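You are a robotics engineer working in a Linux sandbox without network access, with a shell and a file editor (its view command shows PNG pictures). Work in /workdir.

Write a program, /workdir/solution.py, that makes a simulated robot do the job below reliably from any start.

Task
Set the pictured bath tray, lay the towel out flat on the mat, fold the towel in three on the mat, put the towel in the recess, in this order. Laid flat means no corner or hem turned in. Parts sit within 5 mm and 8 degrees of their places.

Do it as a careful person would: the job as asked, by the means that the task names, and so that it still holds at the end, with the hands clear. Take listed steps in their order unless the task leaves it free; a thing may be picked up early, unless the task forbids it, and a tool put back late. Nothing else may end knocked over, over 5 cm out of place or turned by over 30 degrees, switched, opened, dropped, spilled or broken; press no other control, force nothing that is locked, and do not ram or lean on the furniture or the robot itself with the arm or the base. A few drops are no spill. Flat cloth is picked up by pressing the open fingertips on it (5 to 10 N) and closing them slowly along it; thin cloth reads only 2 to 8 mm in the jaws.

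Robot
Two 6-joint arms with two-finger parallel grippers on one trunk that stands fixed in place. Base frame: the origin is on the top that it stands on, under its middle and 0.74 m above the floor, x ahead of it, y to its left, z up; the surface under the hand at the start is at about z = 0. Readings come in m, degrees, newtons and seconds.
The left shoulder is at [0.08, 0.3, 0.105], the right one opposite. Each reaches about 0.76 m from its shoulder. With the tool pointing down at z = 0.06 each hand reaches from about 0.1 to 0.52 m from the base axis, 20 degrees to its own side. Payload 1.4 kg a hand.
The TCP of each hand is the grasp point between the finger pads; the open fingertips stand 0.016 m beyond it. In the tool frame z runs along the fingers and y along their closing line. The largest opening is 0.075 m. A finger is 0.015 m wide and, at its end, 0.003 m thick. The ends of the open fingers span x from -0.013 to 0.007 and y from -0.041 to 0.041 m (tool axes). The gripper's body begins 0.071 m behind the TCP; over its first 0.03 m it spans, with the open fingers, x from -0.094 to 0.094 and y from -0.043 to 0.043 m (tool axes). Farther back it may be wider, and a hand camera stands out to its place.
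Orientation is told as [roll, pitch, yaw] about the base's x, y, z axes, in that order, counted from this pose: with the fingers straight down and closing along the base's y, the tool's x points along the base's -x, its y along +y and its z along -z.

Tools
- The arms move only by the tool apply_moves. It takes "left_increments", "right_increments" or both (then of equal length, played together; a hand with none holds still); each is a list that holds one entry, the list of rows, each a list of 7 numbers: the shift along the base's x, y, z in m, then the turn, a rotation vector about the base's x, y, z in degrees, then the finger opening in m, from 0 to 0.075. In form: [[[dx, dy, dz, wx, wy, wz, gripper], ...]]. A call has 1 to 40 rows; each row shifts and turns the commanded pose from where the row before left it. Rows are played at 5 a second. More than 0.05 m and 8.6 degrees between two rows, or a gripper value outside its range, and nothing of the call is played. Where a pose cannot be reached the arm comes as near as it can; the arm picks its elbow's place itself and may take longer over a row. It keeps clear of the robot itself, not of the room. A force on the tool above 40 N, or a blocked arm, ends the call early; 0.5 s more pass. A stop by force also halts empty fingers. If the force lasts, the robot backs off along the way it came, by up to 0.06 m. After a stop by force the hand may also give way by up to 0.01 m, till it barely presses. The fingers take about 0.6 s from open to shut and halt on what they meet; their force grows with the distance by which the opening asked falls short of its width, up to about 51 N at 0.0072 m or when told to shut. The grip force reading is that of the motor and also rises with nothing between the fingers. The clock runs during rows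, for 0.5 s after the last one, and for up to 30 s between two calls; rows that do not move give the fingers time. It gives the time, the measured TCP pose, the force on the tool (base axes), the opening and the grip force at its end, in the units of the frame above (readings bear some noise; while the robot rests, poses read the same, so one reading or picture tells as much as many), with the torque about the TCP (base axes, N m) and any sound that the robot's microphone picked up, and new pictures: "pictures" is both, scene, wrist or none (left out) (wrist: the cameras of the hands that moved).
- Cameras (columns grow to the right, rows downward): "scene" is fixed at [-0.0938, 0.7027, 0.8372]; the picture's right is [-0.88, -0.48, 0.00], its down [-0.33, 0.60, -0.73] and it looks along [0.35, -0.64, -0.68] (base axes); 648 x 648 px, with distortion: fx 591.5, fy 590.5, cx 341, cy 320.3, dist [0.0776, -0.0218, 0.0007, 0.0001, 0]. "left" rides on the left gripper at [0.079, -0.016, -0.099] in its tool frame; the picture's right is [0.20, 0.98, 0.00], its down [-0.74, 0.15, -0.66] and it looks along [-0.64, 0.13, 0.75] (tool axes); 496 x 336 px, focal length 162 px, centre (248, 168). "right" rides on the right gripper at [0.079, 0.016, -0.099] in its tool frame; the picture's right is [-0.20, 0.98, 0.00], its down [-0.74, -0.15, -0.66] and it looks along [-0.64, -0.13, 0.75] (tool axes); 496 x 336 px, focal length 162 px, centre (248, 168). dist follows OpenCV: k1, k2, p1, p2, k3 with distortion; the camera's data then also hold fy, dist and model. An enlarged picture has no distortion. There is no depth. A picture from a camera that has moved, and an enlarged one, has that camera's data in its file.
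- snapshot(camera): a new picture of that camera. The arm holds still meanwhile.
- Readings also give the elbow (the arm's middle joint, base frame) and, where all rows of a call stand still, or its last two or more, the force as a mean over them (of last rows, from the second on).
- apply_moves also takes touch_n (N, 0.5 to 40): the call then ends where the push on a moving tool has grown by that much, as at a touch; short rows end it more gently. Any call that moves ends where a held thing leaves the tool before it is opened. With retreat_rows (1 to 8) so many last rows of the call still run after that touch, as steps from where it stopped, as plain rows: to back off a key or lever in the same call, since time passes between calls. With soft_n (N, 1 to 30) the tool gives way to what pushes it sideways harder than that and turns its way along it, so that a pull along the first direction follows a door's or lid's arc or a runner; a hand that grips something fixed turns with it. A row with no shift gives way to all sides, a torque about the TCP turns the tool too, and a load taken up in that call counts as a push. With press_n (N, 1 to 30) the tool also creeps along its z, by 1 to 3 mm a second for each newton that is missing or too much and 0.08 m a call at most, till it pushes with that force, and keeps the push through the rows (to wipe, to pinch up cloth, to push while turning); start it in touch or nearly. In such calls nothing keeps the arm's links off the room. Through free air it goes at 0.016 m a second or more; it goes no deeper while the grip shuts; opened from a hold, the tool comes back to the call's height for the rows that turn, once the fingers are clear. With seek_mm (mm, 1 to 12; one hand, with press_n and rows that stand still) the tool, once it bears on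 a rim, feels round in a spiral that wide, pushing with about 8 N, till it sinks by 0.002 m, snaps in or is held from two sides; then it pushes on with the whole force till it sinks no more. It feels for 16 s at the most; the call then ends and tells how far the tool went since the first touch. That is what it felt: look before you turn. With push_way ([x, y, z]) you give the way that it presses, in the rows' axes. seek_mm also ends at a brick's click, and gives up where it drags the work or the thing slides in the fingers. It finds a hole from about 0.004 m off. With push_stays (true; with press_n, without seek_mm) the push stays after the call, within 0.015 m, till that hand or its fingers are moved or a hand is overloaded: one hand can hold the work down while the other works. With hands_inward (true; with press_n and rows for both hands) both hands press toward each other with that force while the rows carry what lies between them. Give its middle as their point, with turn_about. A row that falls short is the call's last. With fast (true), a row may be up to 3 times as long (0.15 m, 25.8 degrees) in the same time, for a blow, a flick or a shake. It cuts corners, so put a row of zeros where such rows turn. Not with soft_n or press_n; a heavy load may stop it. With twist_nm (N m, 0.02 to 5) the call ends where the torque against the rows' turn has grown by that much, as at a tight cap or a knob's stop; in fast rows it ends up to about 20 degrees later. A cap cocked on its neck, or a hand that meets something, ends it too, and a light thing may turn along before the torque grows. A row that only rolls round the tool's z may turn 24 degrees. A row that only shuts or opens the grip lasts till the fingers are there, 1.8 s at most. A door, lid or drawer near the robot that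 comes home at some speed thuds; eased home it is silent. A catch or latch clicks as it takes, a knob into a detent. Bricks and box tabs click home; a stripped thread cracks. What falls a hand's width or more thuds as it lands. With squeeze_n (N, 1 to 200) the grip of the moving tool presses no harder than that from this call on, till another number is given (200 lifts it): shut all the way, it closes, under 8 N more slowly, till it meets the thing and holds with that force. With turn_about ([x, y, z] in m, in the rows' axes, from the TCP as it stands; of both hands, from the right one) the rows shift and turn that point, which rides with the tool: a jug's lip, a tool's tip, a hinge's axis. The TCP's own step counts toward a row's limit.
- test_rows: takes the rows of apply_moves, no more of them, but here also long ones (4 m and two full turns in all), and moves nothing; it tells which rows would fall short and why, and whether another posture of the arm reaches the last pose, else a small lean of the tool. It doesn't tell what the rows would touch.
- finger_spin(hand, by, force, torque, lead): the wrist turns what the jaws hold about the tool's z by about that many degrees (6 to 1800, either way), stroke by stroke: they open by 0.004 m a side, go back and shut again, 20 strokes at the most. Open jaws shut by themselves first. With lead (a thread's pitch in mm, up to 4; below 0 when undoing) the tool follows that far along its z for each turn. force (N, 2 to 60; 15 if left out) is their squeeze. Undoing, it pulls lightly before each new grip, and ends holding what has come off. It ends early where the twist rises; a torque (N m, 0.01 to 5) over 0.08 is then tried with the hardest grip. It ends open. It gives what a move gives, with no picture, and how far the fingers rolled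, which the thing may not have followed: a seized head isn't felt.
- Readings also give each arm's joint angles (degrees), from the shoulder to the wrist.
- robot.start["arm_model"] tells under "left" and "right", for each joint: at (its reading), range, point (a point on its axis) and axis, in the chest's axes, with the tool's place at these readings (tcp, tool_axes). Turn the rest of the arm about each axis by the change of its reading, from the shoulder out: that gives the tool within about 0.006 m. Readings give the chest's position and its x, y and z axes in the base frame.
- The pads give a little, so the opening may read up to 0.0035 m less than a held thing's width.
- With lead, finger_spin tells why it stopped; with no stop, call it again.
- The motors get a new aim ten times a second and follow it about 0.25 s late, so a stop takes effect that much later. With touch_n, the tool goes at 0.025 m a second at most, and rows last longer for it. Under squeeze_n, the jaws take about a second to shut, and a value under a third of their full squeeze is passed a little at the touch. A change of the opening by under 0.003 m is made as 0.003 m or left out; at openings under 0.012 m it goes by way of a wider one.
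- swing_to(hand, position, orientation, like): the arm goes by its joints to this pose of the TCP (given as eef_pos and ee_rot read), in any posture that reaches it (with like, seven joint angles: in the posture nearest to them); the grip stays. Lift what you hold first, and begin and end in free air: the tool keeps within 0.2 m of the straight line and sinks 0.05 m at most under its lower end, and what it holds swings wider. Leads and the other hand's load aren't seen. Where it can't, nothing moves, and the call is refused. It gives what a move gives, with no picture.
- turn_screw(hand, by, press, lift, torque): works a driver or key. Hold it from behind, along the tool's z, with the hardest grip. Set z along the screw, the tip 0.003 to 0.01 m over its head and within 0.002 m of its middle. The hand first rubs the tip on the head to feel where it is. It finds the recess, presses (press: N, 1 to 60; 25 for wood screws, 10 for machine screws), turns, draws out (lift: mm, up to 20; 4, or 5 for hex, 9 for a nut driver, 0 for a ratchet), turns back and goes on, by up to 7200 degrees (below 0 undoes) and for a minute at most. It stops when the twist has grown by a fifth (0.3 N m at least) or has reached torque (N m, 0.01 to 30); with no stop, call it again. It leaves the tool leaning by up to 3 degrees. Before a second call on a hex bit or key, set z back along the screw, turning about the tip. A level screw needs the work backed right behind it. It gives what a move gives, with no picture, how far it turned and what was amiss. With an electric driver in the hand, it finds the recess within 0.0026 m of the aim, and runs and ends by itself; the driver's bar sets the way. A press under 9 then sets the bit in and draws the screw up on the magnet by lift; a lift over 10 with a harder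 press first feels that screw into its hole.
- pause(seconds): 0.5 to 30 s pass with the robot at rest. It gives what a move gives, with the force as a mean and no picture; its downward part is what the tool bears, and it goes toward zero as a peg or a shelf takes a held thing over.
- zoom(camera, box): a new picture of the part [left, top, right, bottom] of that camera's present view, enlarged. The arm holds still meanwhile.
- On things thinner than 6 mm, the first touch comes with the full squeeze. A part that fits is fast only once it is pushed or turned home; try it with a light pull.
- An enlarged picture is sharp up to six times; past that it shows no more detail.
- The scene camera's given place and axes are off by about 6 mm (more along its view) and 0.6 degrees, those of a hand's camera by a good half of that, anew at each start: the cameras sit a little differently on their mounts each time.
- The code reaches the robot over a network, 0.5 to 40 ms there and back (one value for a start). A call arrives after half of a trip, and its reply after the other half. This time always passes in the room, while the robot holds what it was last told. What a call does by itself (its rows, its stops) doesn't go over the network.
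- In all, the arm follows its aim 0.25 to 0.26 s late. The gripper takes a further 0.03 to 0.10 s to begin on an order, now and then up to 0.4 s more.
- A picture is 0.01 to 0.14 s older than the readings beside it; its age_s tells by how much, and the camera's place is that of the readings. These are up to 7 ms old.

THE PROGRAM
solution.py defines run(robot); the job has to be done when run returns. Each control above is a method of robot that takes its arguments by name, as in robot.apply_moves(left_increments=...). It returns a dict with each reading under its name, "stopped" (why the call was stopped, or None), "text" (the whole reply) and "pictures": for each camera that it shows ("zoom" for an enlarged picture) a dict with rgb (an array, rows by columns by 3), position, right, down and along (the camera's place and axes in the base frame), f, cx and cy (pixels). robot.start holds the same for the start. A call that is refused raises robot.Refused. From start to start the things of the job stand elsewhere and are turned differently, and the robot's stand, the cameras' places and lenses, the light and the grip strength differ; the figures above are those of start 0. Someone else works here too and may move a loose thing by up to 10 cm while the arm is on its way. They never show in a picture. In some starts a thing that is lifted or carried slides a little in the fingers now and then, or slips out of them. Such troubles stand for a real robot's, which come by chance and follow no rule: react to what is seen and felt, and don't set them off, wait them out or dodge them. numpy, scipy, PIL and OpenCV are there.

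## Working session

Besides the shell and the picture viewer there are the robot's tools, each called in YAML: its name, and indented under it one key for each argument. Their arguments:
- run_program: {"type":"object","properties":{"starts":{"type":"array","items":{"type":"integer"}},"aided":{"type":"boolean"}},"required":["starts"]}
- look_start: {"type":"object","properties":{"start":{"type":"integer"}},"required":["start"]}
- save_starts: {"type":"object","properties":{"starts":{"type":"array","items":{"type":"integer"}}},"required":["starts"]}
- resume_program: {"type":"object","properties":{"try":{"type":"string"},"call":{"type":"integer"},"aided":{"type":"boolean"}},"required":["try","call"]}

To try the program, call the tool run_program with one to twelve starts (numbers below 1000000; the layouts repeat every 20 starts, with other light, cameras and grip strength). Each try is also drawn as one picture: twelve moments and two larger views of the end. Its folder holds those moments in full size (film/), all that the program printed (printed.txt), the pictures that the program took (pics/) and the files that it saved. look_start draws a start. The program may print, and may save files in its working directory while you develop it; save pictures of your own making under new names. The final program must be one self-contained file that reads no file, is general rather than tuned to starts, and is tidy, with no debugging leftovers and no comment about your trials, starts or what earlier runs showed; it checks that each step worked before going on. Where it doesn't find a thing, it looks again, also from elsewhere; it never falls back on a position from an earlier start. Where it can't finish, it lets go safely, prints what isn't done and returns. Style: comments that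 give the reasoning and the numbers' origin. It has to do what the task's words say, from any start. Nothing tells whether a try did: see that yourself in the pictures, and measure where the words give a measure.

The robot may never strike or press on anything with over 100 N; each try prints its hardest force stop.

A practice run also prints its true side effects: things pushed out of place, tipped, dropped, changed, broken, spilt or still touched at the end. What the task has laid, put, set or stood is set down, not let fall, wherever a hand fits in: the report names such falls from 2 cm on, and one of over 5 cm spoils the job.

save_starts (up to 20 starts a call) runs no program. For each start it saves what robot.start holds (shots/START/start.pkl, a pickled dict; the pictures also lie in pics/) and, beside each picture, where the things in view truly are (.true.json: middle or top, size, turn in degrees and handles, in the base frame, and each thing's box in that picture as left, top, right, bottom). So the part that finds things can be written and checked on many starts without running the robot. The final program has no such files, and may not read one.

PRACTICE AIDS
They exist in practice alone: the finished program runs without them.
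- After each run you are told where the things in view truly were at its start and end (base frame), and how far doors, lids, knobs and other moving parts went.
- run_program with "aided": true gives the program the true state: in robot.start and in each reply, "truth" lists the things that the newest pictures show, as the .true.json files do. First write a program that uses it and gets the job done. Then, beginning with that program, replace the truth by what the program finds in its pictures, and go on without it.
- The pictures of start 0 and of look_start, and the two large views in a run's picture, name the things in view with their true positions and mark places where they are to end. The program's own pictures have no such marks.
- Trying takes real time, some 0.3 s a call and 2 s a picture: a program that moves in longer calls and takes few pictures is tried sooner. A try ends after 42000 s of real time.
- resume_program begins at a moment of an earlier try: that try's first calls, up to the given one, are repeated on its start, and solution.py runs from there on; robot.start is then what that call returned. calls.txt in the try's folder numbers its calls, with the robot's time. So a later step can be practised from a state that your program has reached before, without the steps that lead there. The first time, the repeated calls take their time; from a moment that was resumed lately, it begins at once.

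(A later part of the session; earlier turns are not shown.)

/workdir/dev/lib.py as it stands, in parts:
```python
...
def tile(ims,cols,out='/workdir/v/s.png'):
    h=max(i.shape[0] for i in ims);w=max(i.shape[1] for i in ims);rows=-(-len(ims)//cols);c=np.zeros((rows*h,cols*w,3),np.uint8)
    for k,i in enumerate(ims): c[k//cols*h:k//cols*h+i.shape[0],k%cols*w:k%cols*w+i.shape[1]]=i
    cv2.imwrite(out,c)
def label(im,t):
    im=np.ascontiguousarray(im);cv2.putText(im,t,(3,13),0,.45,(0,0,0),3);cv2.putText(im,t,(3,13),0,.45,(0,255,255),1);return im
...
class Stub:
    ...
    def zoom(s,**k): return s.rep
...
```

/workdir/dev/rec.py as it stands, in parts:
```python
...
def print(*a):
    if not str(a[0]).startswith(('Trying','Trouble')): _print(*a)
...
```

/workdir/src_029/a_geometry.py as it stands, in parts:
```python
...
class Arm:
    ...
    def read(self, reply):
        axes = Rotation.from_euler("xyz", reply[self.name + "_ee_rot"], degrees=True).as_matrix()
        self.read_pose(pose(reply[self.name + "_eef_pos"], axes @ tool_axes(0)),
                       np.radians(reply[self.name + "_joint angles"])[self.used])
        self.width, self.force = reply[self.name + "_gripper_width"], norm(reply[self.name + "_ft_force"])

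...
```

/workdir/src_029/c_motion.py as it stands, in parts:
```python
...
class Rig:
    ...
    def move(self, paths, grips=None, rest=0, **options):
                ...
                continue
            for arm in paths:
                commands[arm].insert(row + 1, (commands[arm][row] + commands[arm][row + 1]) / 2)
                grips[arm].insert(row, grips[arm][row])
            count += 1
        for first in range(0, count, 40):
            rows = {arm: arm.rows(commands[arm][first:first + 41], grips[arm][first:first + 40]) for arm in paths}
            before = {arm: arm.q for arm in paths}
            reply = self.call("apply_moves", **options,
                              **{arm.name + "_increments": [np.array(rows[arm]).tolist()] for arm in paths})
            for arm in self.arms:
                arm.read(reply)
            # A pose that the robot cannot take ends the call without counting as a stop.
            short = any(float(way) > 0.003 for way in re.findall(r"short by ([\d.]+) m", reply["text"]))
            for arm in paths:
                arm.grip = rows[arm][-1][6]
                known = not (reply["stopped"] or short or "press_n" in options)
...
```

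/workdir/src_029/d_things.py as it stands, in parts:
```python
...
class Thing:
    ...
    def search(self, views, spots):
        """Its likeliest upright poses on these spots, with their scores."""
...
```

View /workdir/v/s1.png

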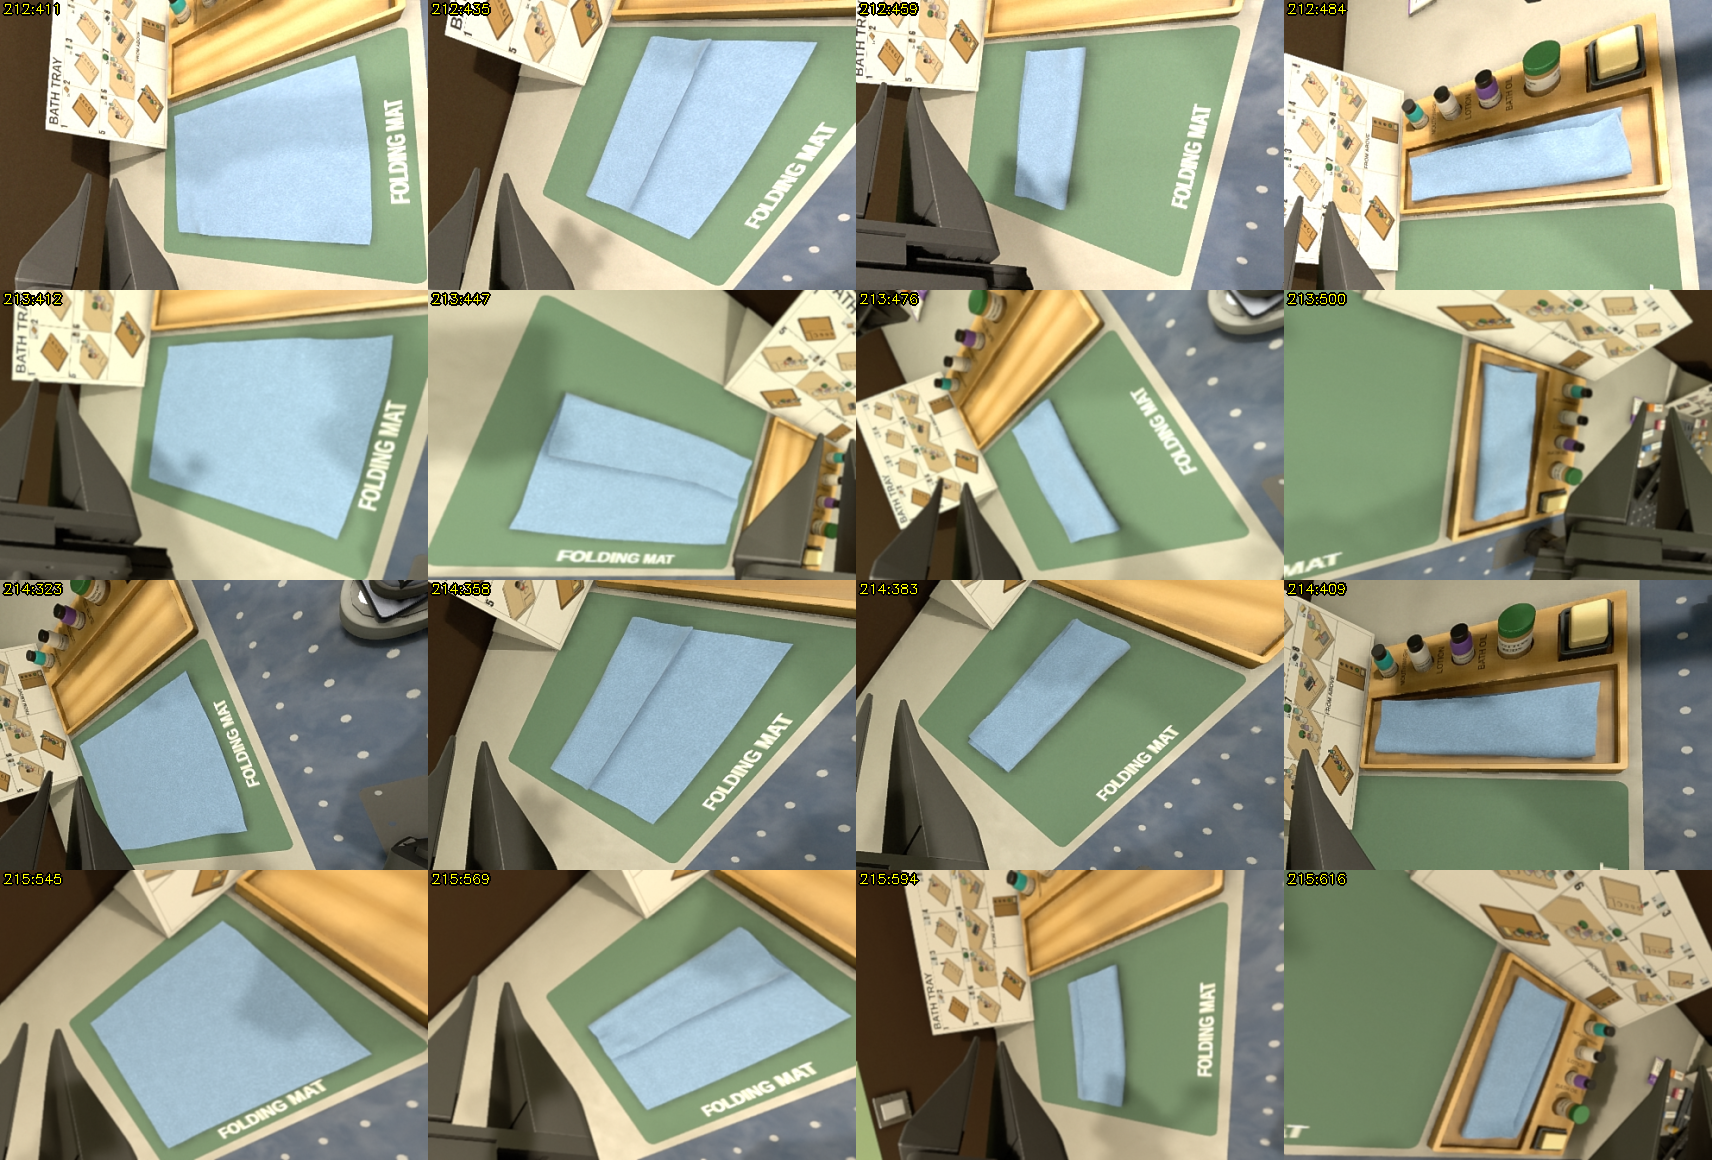

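View /workdir/v/s2.png

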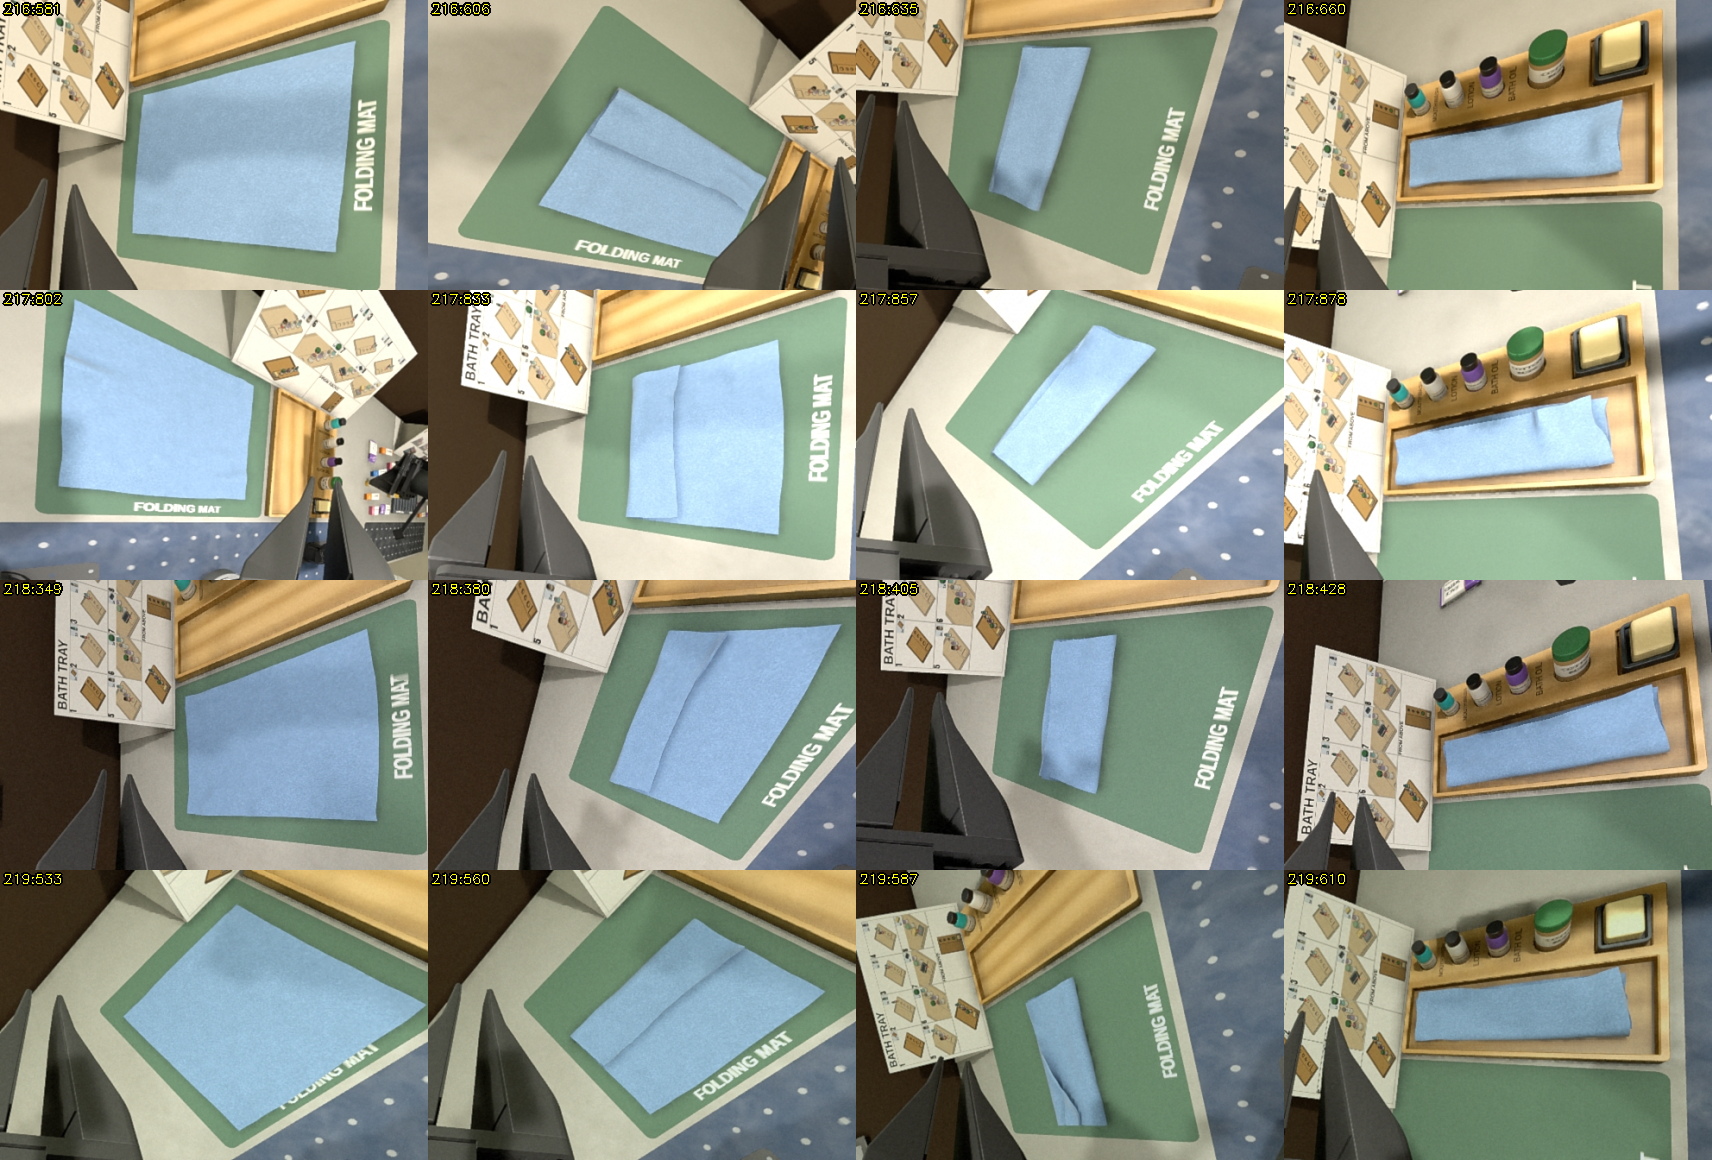

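View /workdir/v/s3.png

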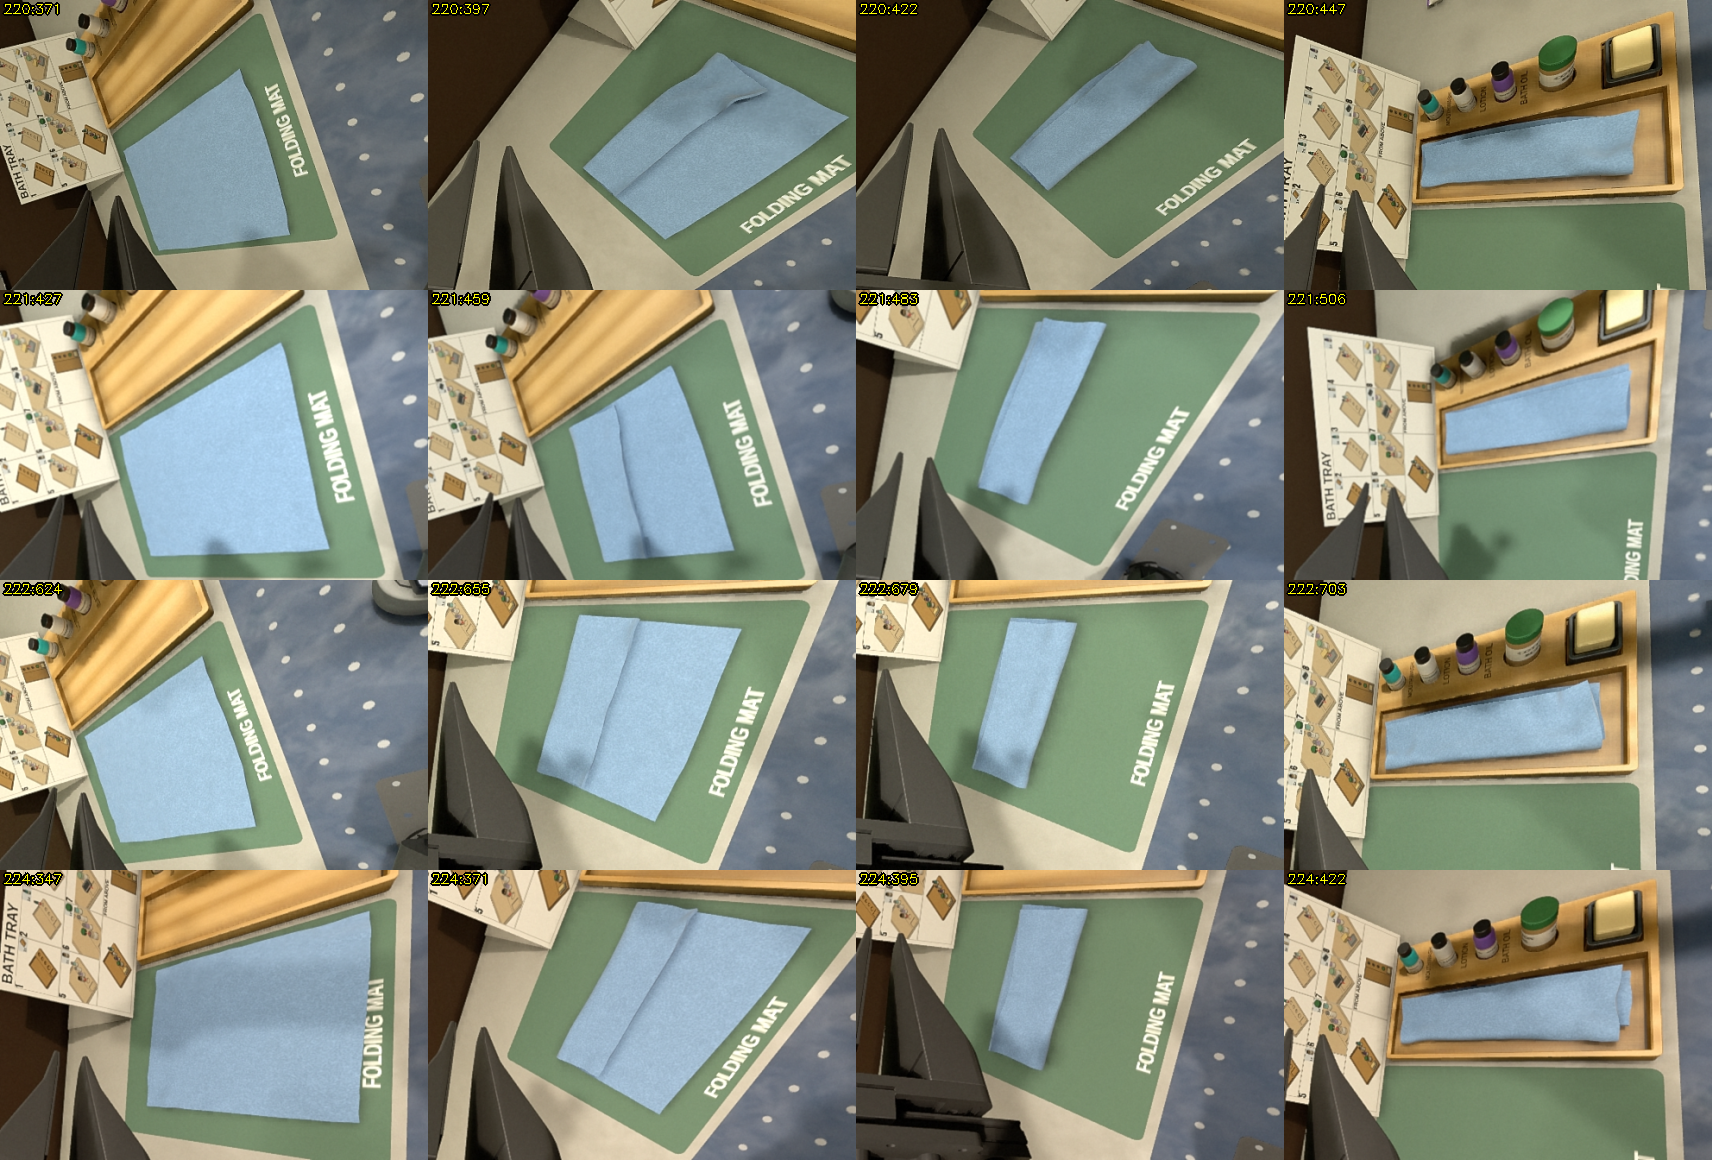

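```bash
cd /workdir/dev; ls ../runs/029_start219/pics | grep png | awk -F_ '$1>=560 && $1<=612' | tr '\n' ' '; ls ../runs/029_start215/pics | grep png | awk -F_ '$1>=569 && $1<=618' | tr '\n' ' '; python3 - <<'E'
from lib import *
def g(s,k,box=None,h=440):
    f=glob.glob(f'../runs/029_start{s}/pics/{k}_*.png')[0];im=cv2.imread(f)
    if box: H,W=im.shape[:2];im=im[int(box[1]*H):int(box[3]*H),int(box[0]*W):int(box[2]*W)]
    return label(cv2.resize(im,None,fx=h/im.shape[0],fy=h/im.shape[0],interpolation=cv2.INTER_CUBIC),f'{s}:{k}')
tile([g(219,587,(.2,.3,.8,.95)),g(219,610,(.2,.15,1,.75)),g(215,594,(.3,.25,.8,.9)),g(215,616,(.3,.25,.85,1))],2)
E
```

```text
560_zoom.png 563_left.png 564_right.png 574_left.png 575_right.png 577_left.png 578_right.png 586_left.png 587_zoom.png 590_left.png 591_right.png 599_left.png 600_right.png 609_left.png 610_zoom.png 569_zoom.png 572_left.png 573_right.png 581_left.png 582_right.png 584_left.png 585_right.png 593_left.png 594_zoom.png 597_left.png 598_right.png 607_left.png 608_right.png 615_left.png 616_zoom.png 
```

View /workdir/v/s.png

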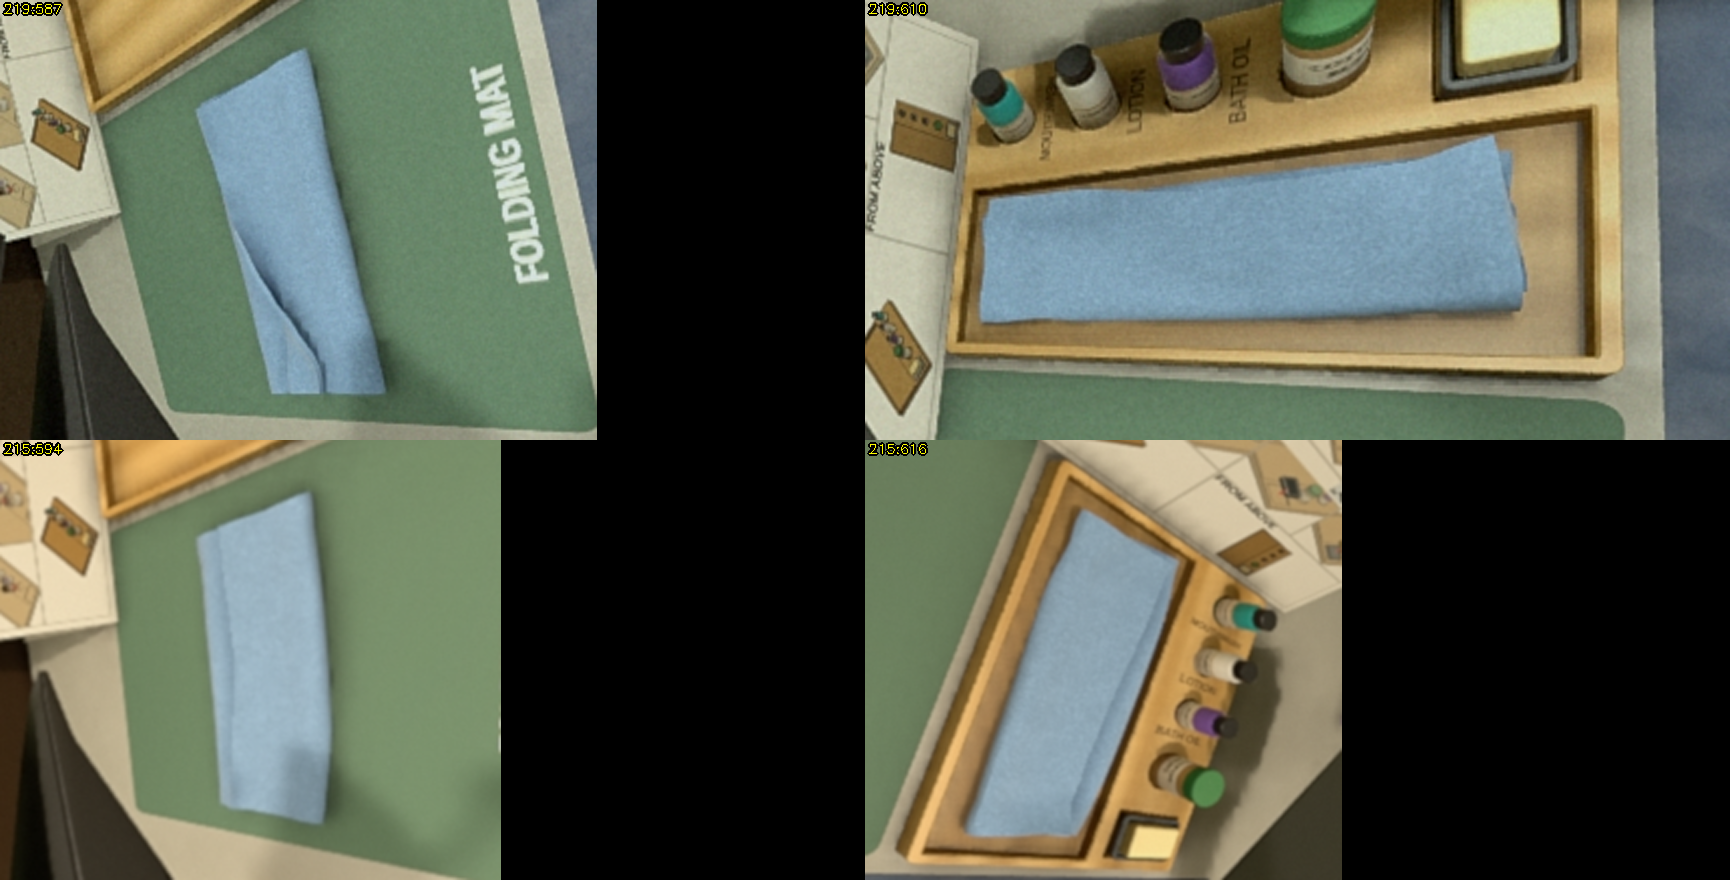

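View /workdir/runs/029_start217/film.png

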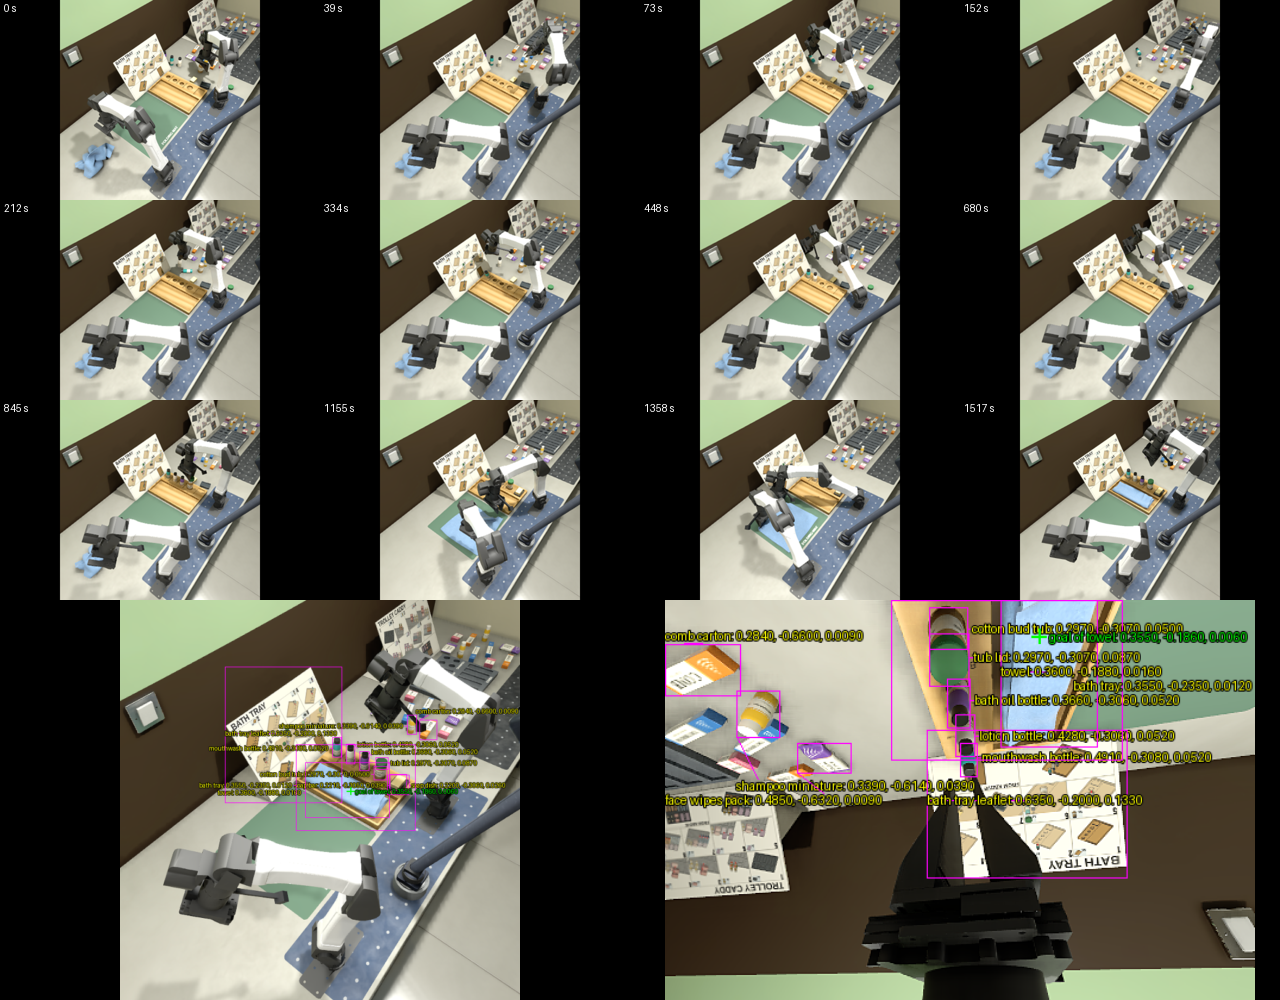

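```bash
cd /workdir/dev; cat > t134.py <<'E'
from lib import *
# t134 run start first last [every]: the zooms of a stretch of a try
d=f'../runs/{sys.argv[1]}_start{sys.argv[2]}/pics/';F=sorted(glob.glob(d+'*zoom.png'),key=lambda f:int(os.path.basename(f).split('_')[0]));ims=[]
for f in F:
    k=int(os.path.basename(f).split('_')[0])
    if int(sys.argv[3])<=k<=int(sys.argv[4]): ims.append(label(cv2.resize(cv2.imread(f),(222,150),interpolation=cv2.INTER_AREA),str(k)))
print(len(ims));tile(ims,8)
E
python3 t134.py 029 217 0 330; cp ../v/s.png ../v/s1.png; cat ../runs/029_start217/printed.txt | cut -c1-120
```

```text
56
Trying again: a move was stopped in row 4 (right hand): the held thing left the tool; the commanded pose is now the meas
Trying again: the bath oil is no longer where it was.
Trying again: the mouthwash is not where it was set down.
Trying again: a move was stopped in row 4 (right hand): the held thing left the tool; the commanded pose is now the meas
Trying again: the bath oil cannot be brought to its place as it is held.
Trying again: the bath oil cannot be brought to its place as it is held.
Trying again: a pose on the way is out of reach.
Trying again: the bath oil cannot be brought to its place as it is held.
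Trying again: the fingers have no hold on the towel.
The tray is set and the folded towel lies in its recess.
```

View /workdir/v/s1.png

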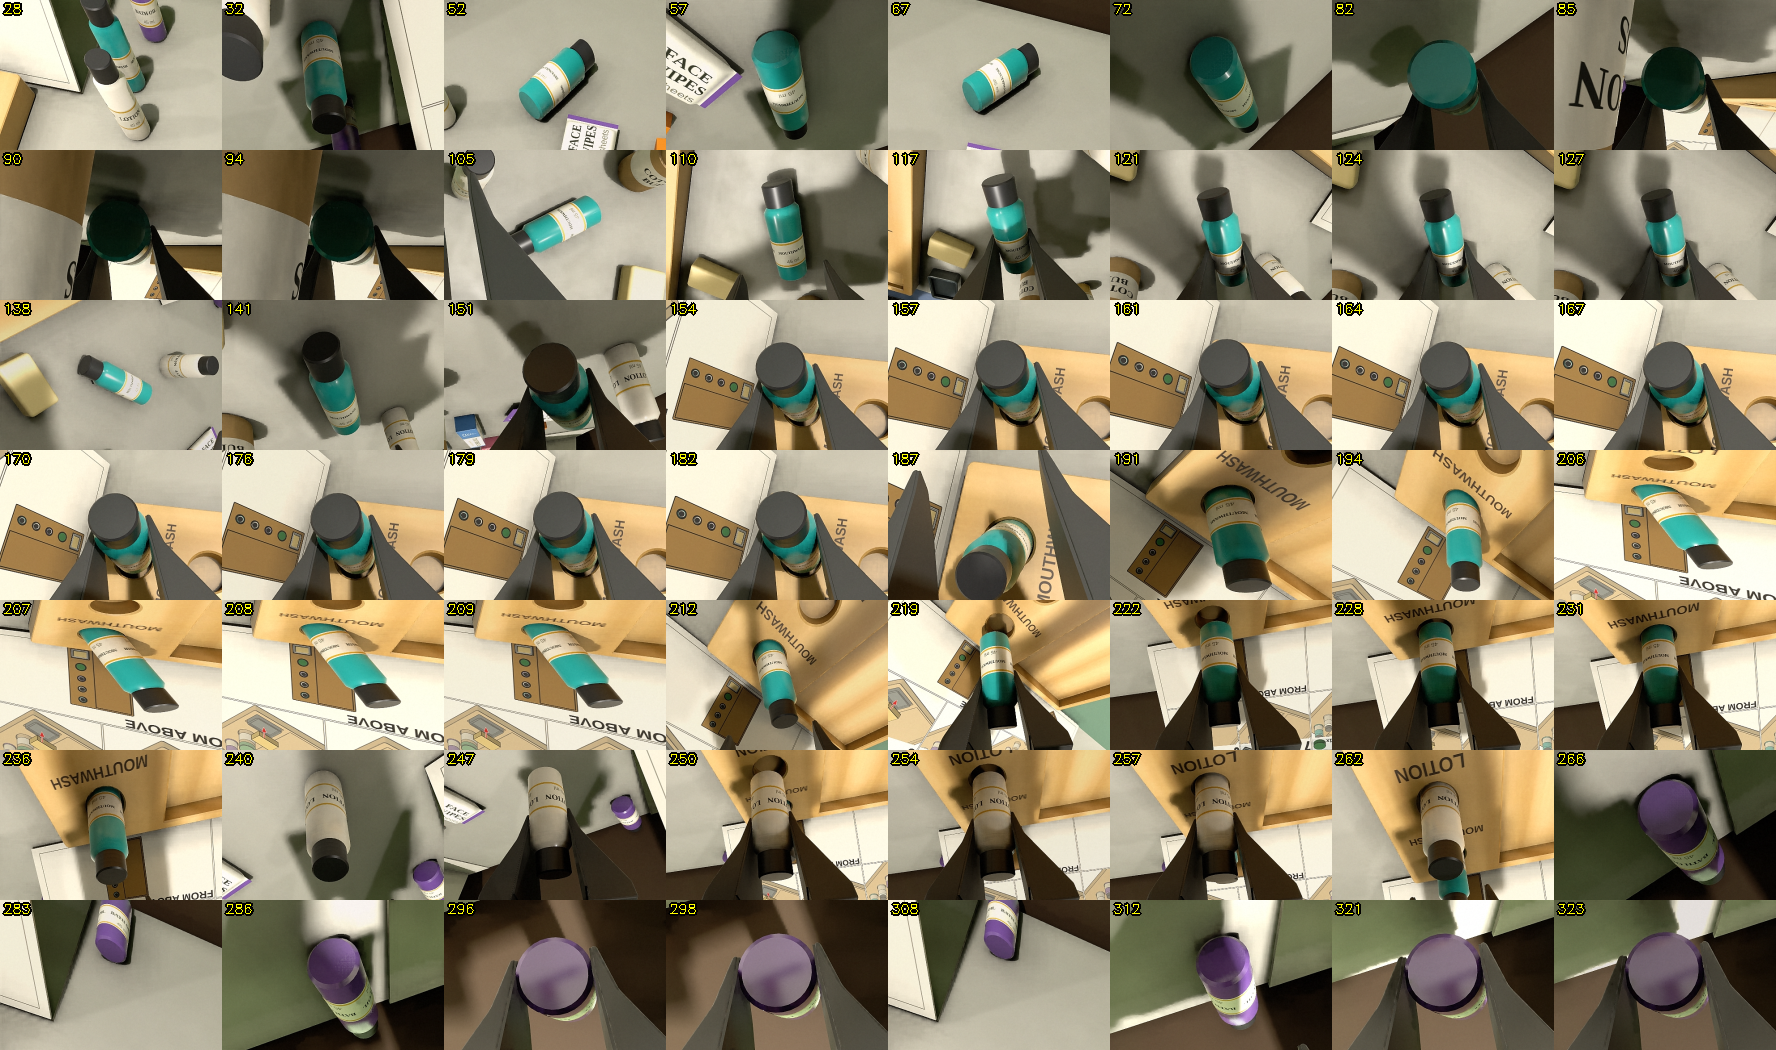

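```bash
cd /workdir/dev; sed -n 18,40p ../runs/029_start217/calls.txt | tr '\n' ';' | sed 's/apply_moves/mv/g'; ls ../runs/029_start217/film; python3 - <<'E'
from lib import *
F=sorted(glob.glob('../runs/029_start217/pics/*right.png'),key=lambda f:int(os.path.basename(f).split('_')[0]))
ims=[label(cv2.imread(f),os.path.basename(f)[:3]) for f in F if 24<=int(os.path.basename(f).split('_')[0])<=52]
tile(ims[:6],3,'/workdir/v/s1.png')
E
python3 t134.py 029 217 324 480; cp ../v/s.png ../v/s2.png
```

```text
18 41.8 s mv;19 41.9 s snapshot;20 50.2 s mv;21 50.3 s snapshot;22 50.5 s zoom;23 62.5 s mv;24 62.5 s snapshot;25 62.6 s zoom;26 63.9 s mv;27 65.9 s mv;28 67.1 s mv;29 68.0 s mv;30 69.0 s mv;31 71.5 s mv;32 73.2 s mv;33 74.5 s mv;34 75.6 s mv;35 81.7 s mv;36 81.8 s snapshot;37 84.4 s mv;38 84.4 s snapshot;39 88.3 s mv;40 88.3 s snapshot;00_0s.png
01_39s.png
02_73s.png
03_152s.png
04_212s.png
05_334s.png
06_448s.png
07_680s.png
08_845s.png
09_1155s.png
10_1358s.png
11_1517s.png
30
```

View /workdir/v/s1.png

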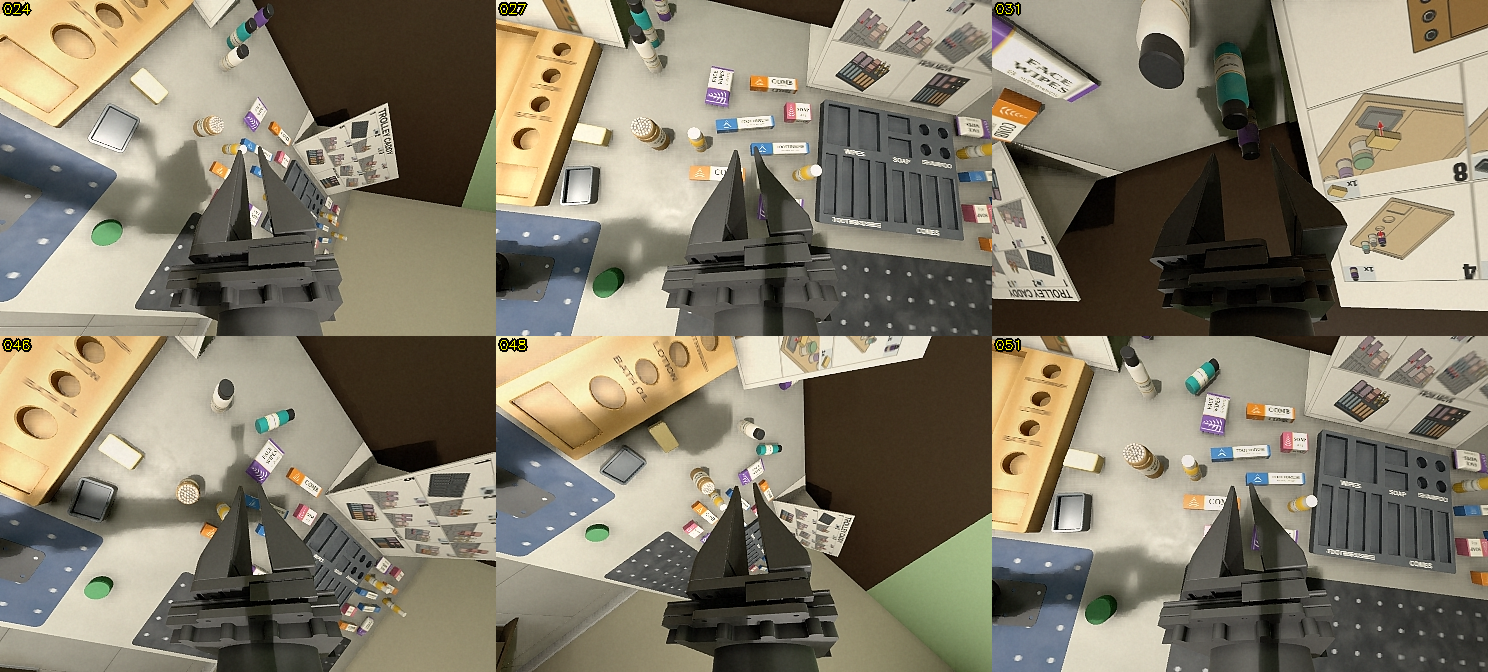

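View /workdir/v/s2.png

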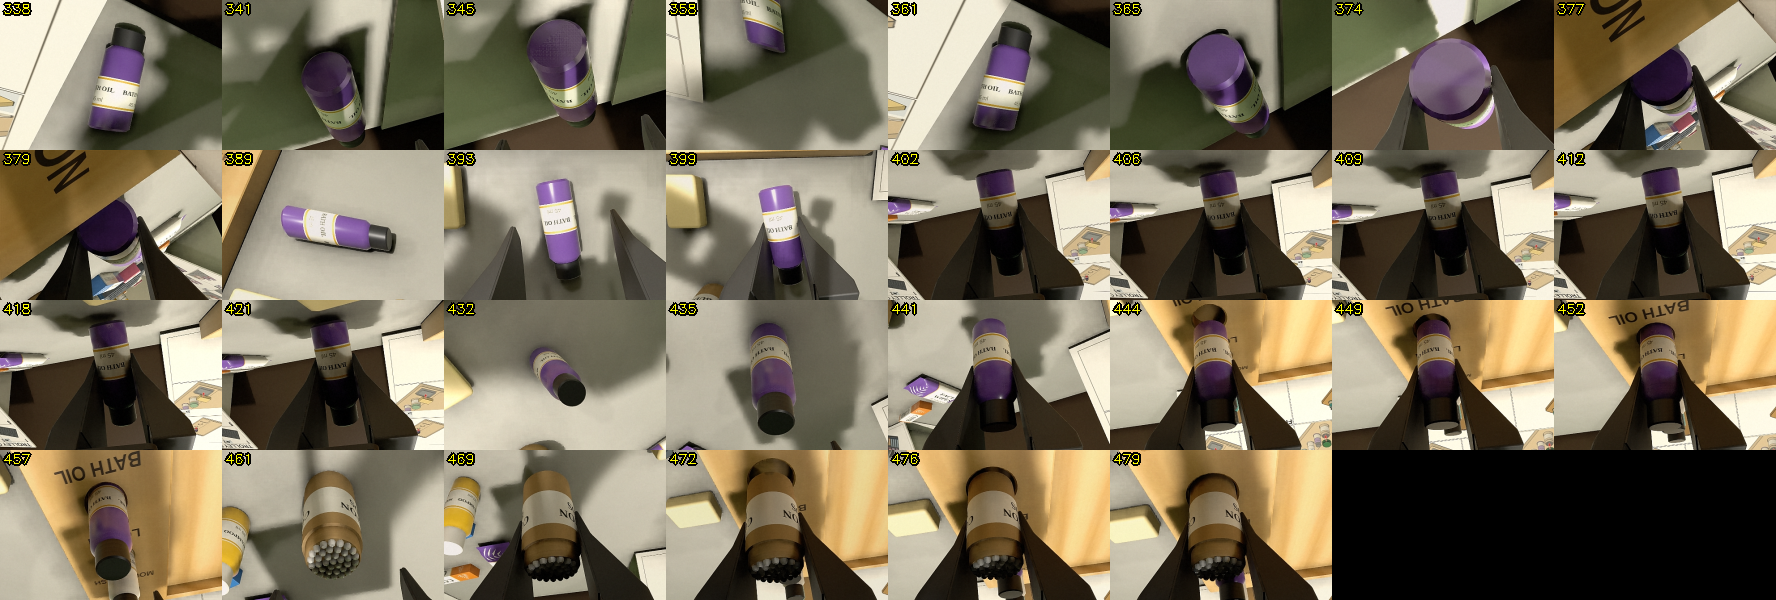

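View /workdir/runs/029_start217/film/02_73s.png

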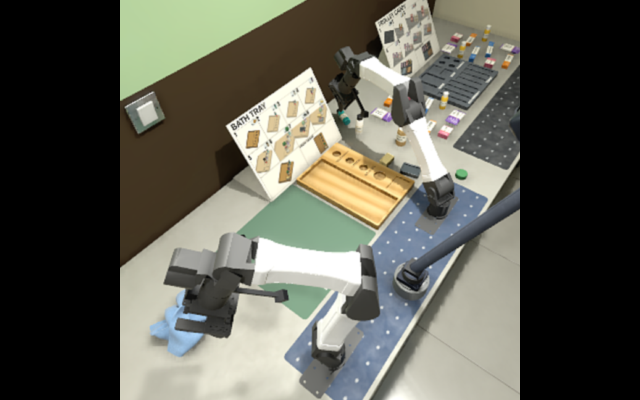

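```bash
cd /workdir/dev; cat > t135.py <<'E'
import re,glob,sys,numpy as np
rows=[]
for d in sorted(g for r in sys.argv[1:] for g in glob.glob(f'/workdir/runs/{r}_start*')):
    try: L=open(d+'/notes.txt').read().split('\n')
    except: continue
    for i,l in enumerate(L):
        m=re.search(r'\] fold (-?1) ([\d.]+) ([\d.]+)',l)
        if m and i+6<len(L) and 'widths' in L[i+5]:
            w=[float(x) for x in re.search(r'widths \[([^\]]*)\]',L[i+5])[1].split()]
            sh=[float(x) for x in re.findall(r' w([\d.]+)',L[i+4])]
            dn=next(x for x in L[i:] if '] down' in x);dw=[float(x) for x in re.findall(r' w([\d.]+)',dn)];dz=[float(x.split()[-1]) for x in re.findall(r'tip\[([^\]]*)\]',dn)]
            rows.append((d[-12:].split('/')[-1],int(m[1]),float(m[3]),w,sh,dw,dz))
for s in (1,-1):
    R=[r for r in rows if r[1]==s];W=np.array([r[4] for r in R])*1000;D=np.array([r[5] for r in R])*1000;Z=np.array([r[6] for r in R])
    print(s,len(R),'grip hist',np.histogram(W,np.arange(1,10,.5))[0],'at release',np.histogram(D,np.arange(1,10,.5))[0],'z',Z.mean(0).round(),Z.std(0).round(1))
    for r in R:
        if max(r[4])*1000>np.median(W)+1.2: print('  ',r[0],np.round(np.array(r[4])*1000,1),np.round(np.array(r[5])*1000,1),((np.array(r[3])-r[2])*1000).round())
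E
python3 t135.py 025 026 027 028; python3 - <<'E'
import sys;sys.path.insert(0,'/workdir/dev')
from lib import *
def g(s,k):
    f=glob.glob(f'/workdir/runs/029_start{s}/pics/{k}_*.png')[0];im=cv2.imread(f)[40:260,120:400]
    return label(cv2.resize(im,None,fx=2,fy=2,interpolation=cv2.INTER_CUBIC),f'{s}:{k} '+f[-9:])
tile([g(219,563),g(219,574),g(219,577),g(219,564),g(219,575),g(219,578)],3)
E
```

```text
1 48 grip hist [ 0  0  4  6  3 35 36  5  2  3  1  0  0  0  1  0  0] at release [ 0  0  5  5  5 39 30  5  2  4  0  0  0  0  1  0  0] z [16. 17.] [1.3 1.5]
   025_start70 [3.7 5.6] [3.7 5.6] [ -6. -22.]
   025_start72 [8.  2.5] [8.  2.5] [-1. 12.]
   025_start81 [3.7 5.9] [3.7 5.9] [ -6. -12.]
   026_start79 [5.3 3.6] [5.3 3.6] [-15.   1.]
   026_start82 [6.1 4. ] [5.9 4. ] [-16.  -6.]
   027_start82 [5.5 4.7] [5.5 4.7] [ -5. -45.]
-1 47 grip hist [ 0  0  0  0  4 18 61  5  3  3  0  0  0  0  0  0  0] at release [ 0  0  0  0  4 19 61  4  3  3  0  0  0  0  0  0  0] z [22. 22.] [1.2 1.2]
   025_start74 [3.7 5.6] [3.7 5.6] [-3. -1.]
   027_start87 [5.9 4. ] [5.9 4. ] [-12.  -3.]
   027_start88 [5.5 4.2] [5.5 4.2] [-6.  2.]
```

```bash
cd /workdir; md5sum solution.py solution_029.txt; wc solution.py; python3 -m py_compile solution.py && echo ok; grep -n -i -E "open\(|pickle|np\.load|imread|imwrite|truth|\btrial|start [0-9]|run 0|debug|TODO" solution.py | head -30; ls
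```

```text
de5d883986f7ddb316ec8aa0cb9893c0  solution.py
de5d883986f7ddb316ec8aa0cb9893c0  solution_029.txt
  3080  21623 170414 solution.py
ok
__pycache__
dev
pics
runs
shots
solution.py
solution_029.txt
src
src_021
src_022
src_023
src_025
src_027
src_028
src_029
start0
v
```

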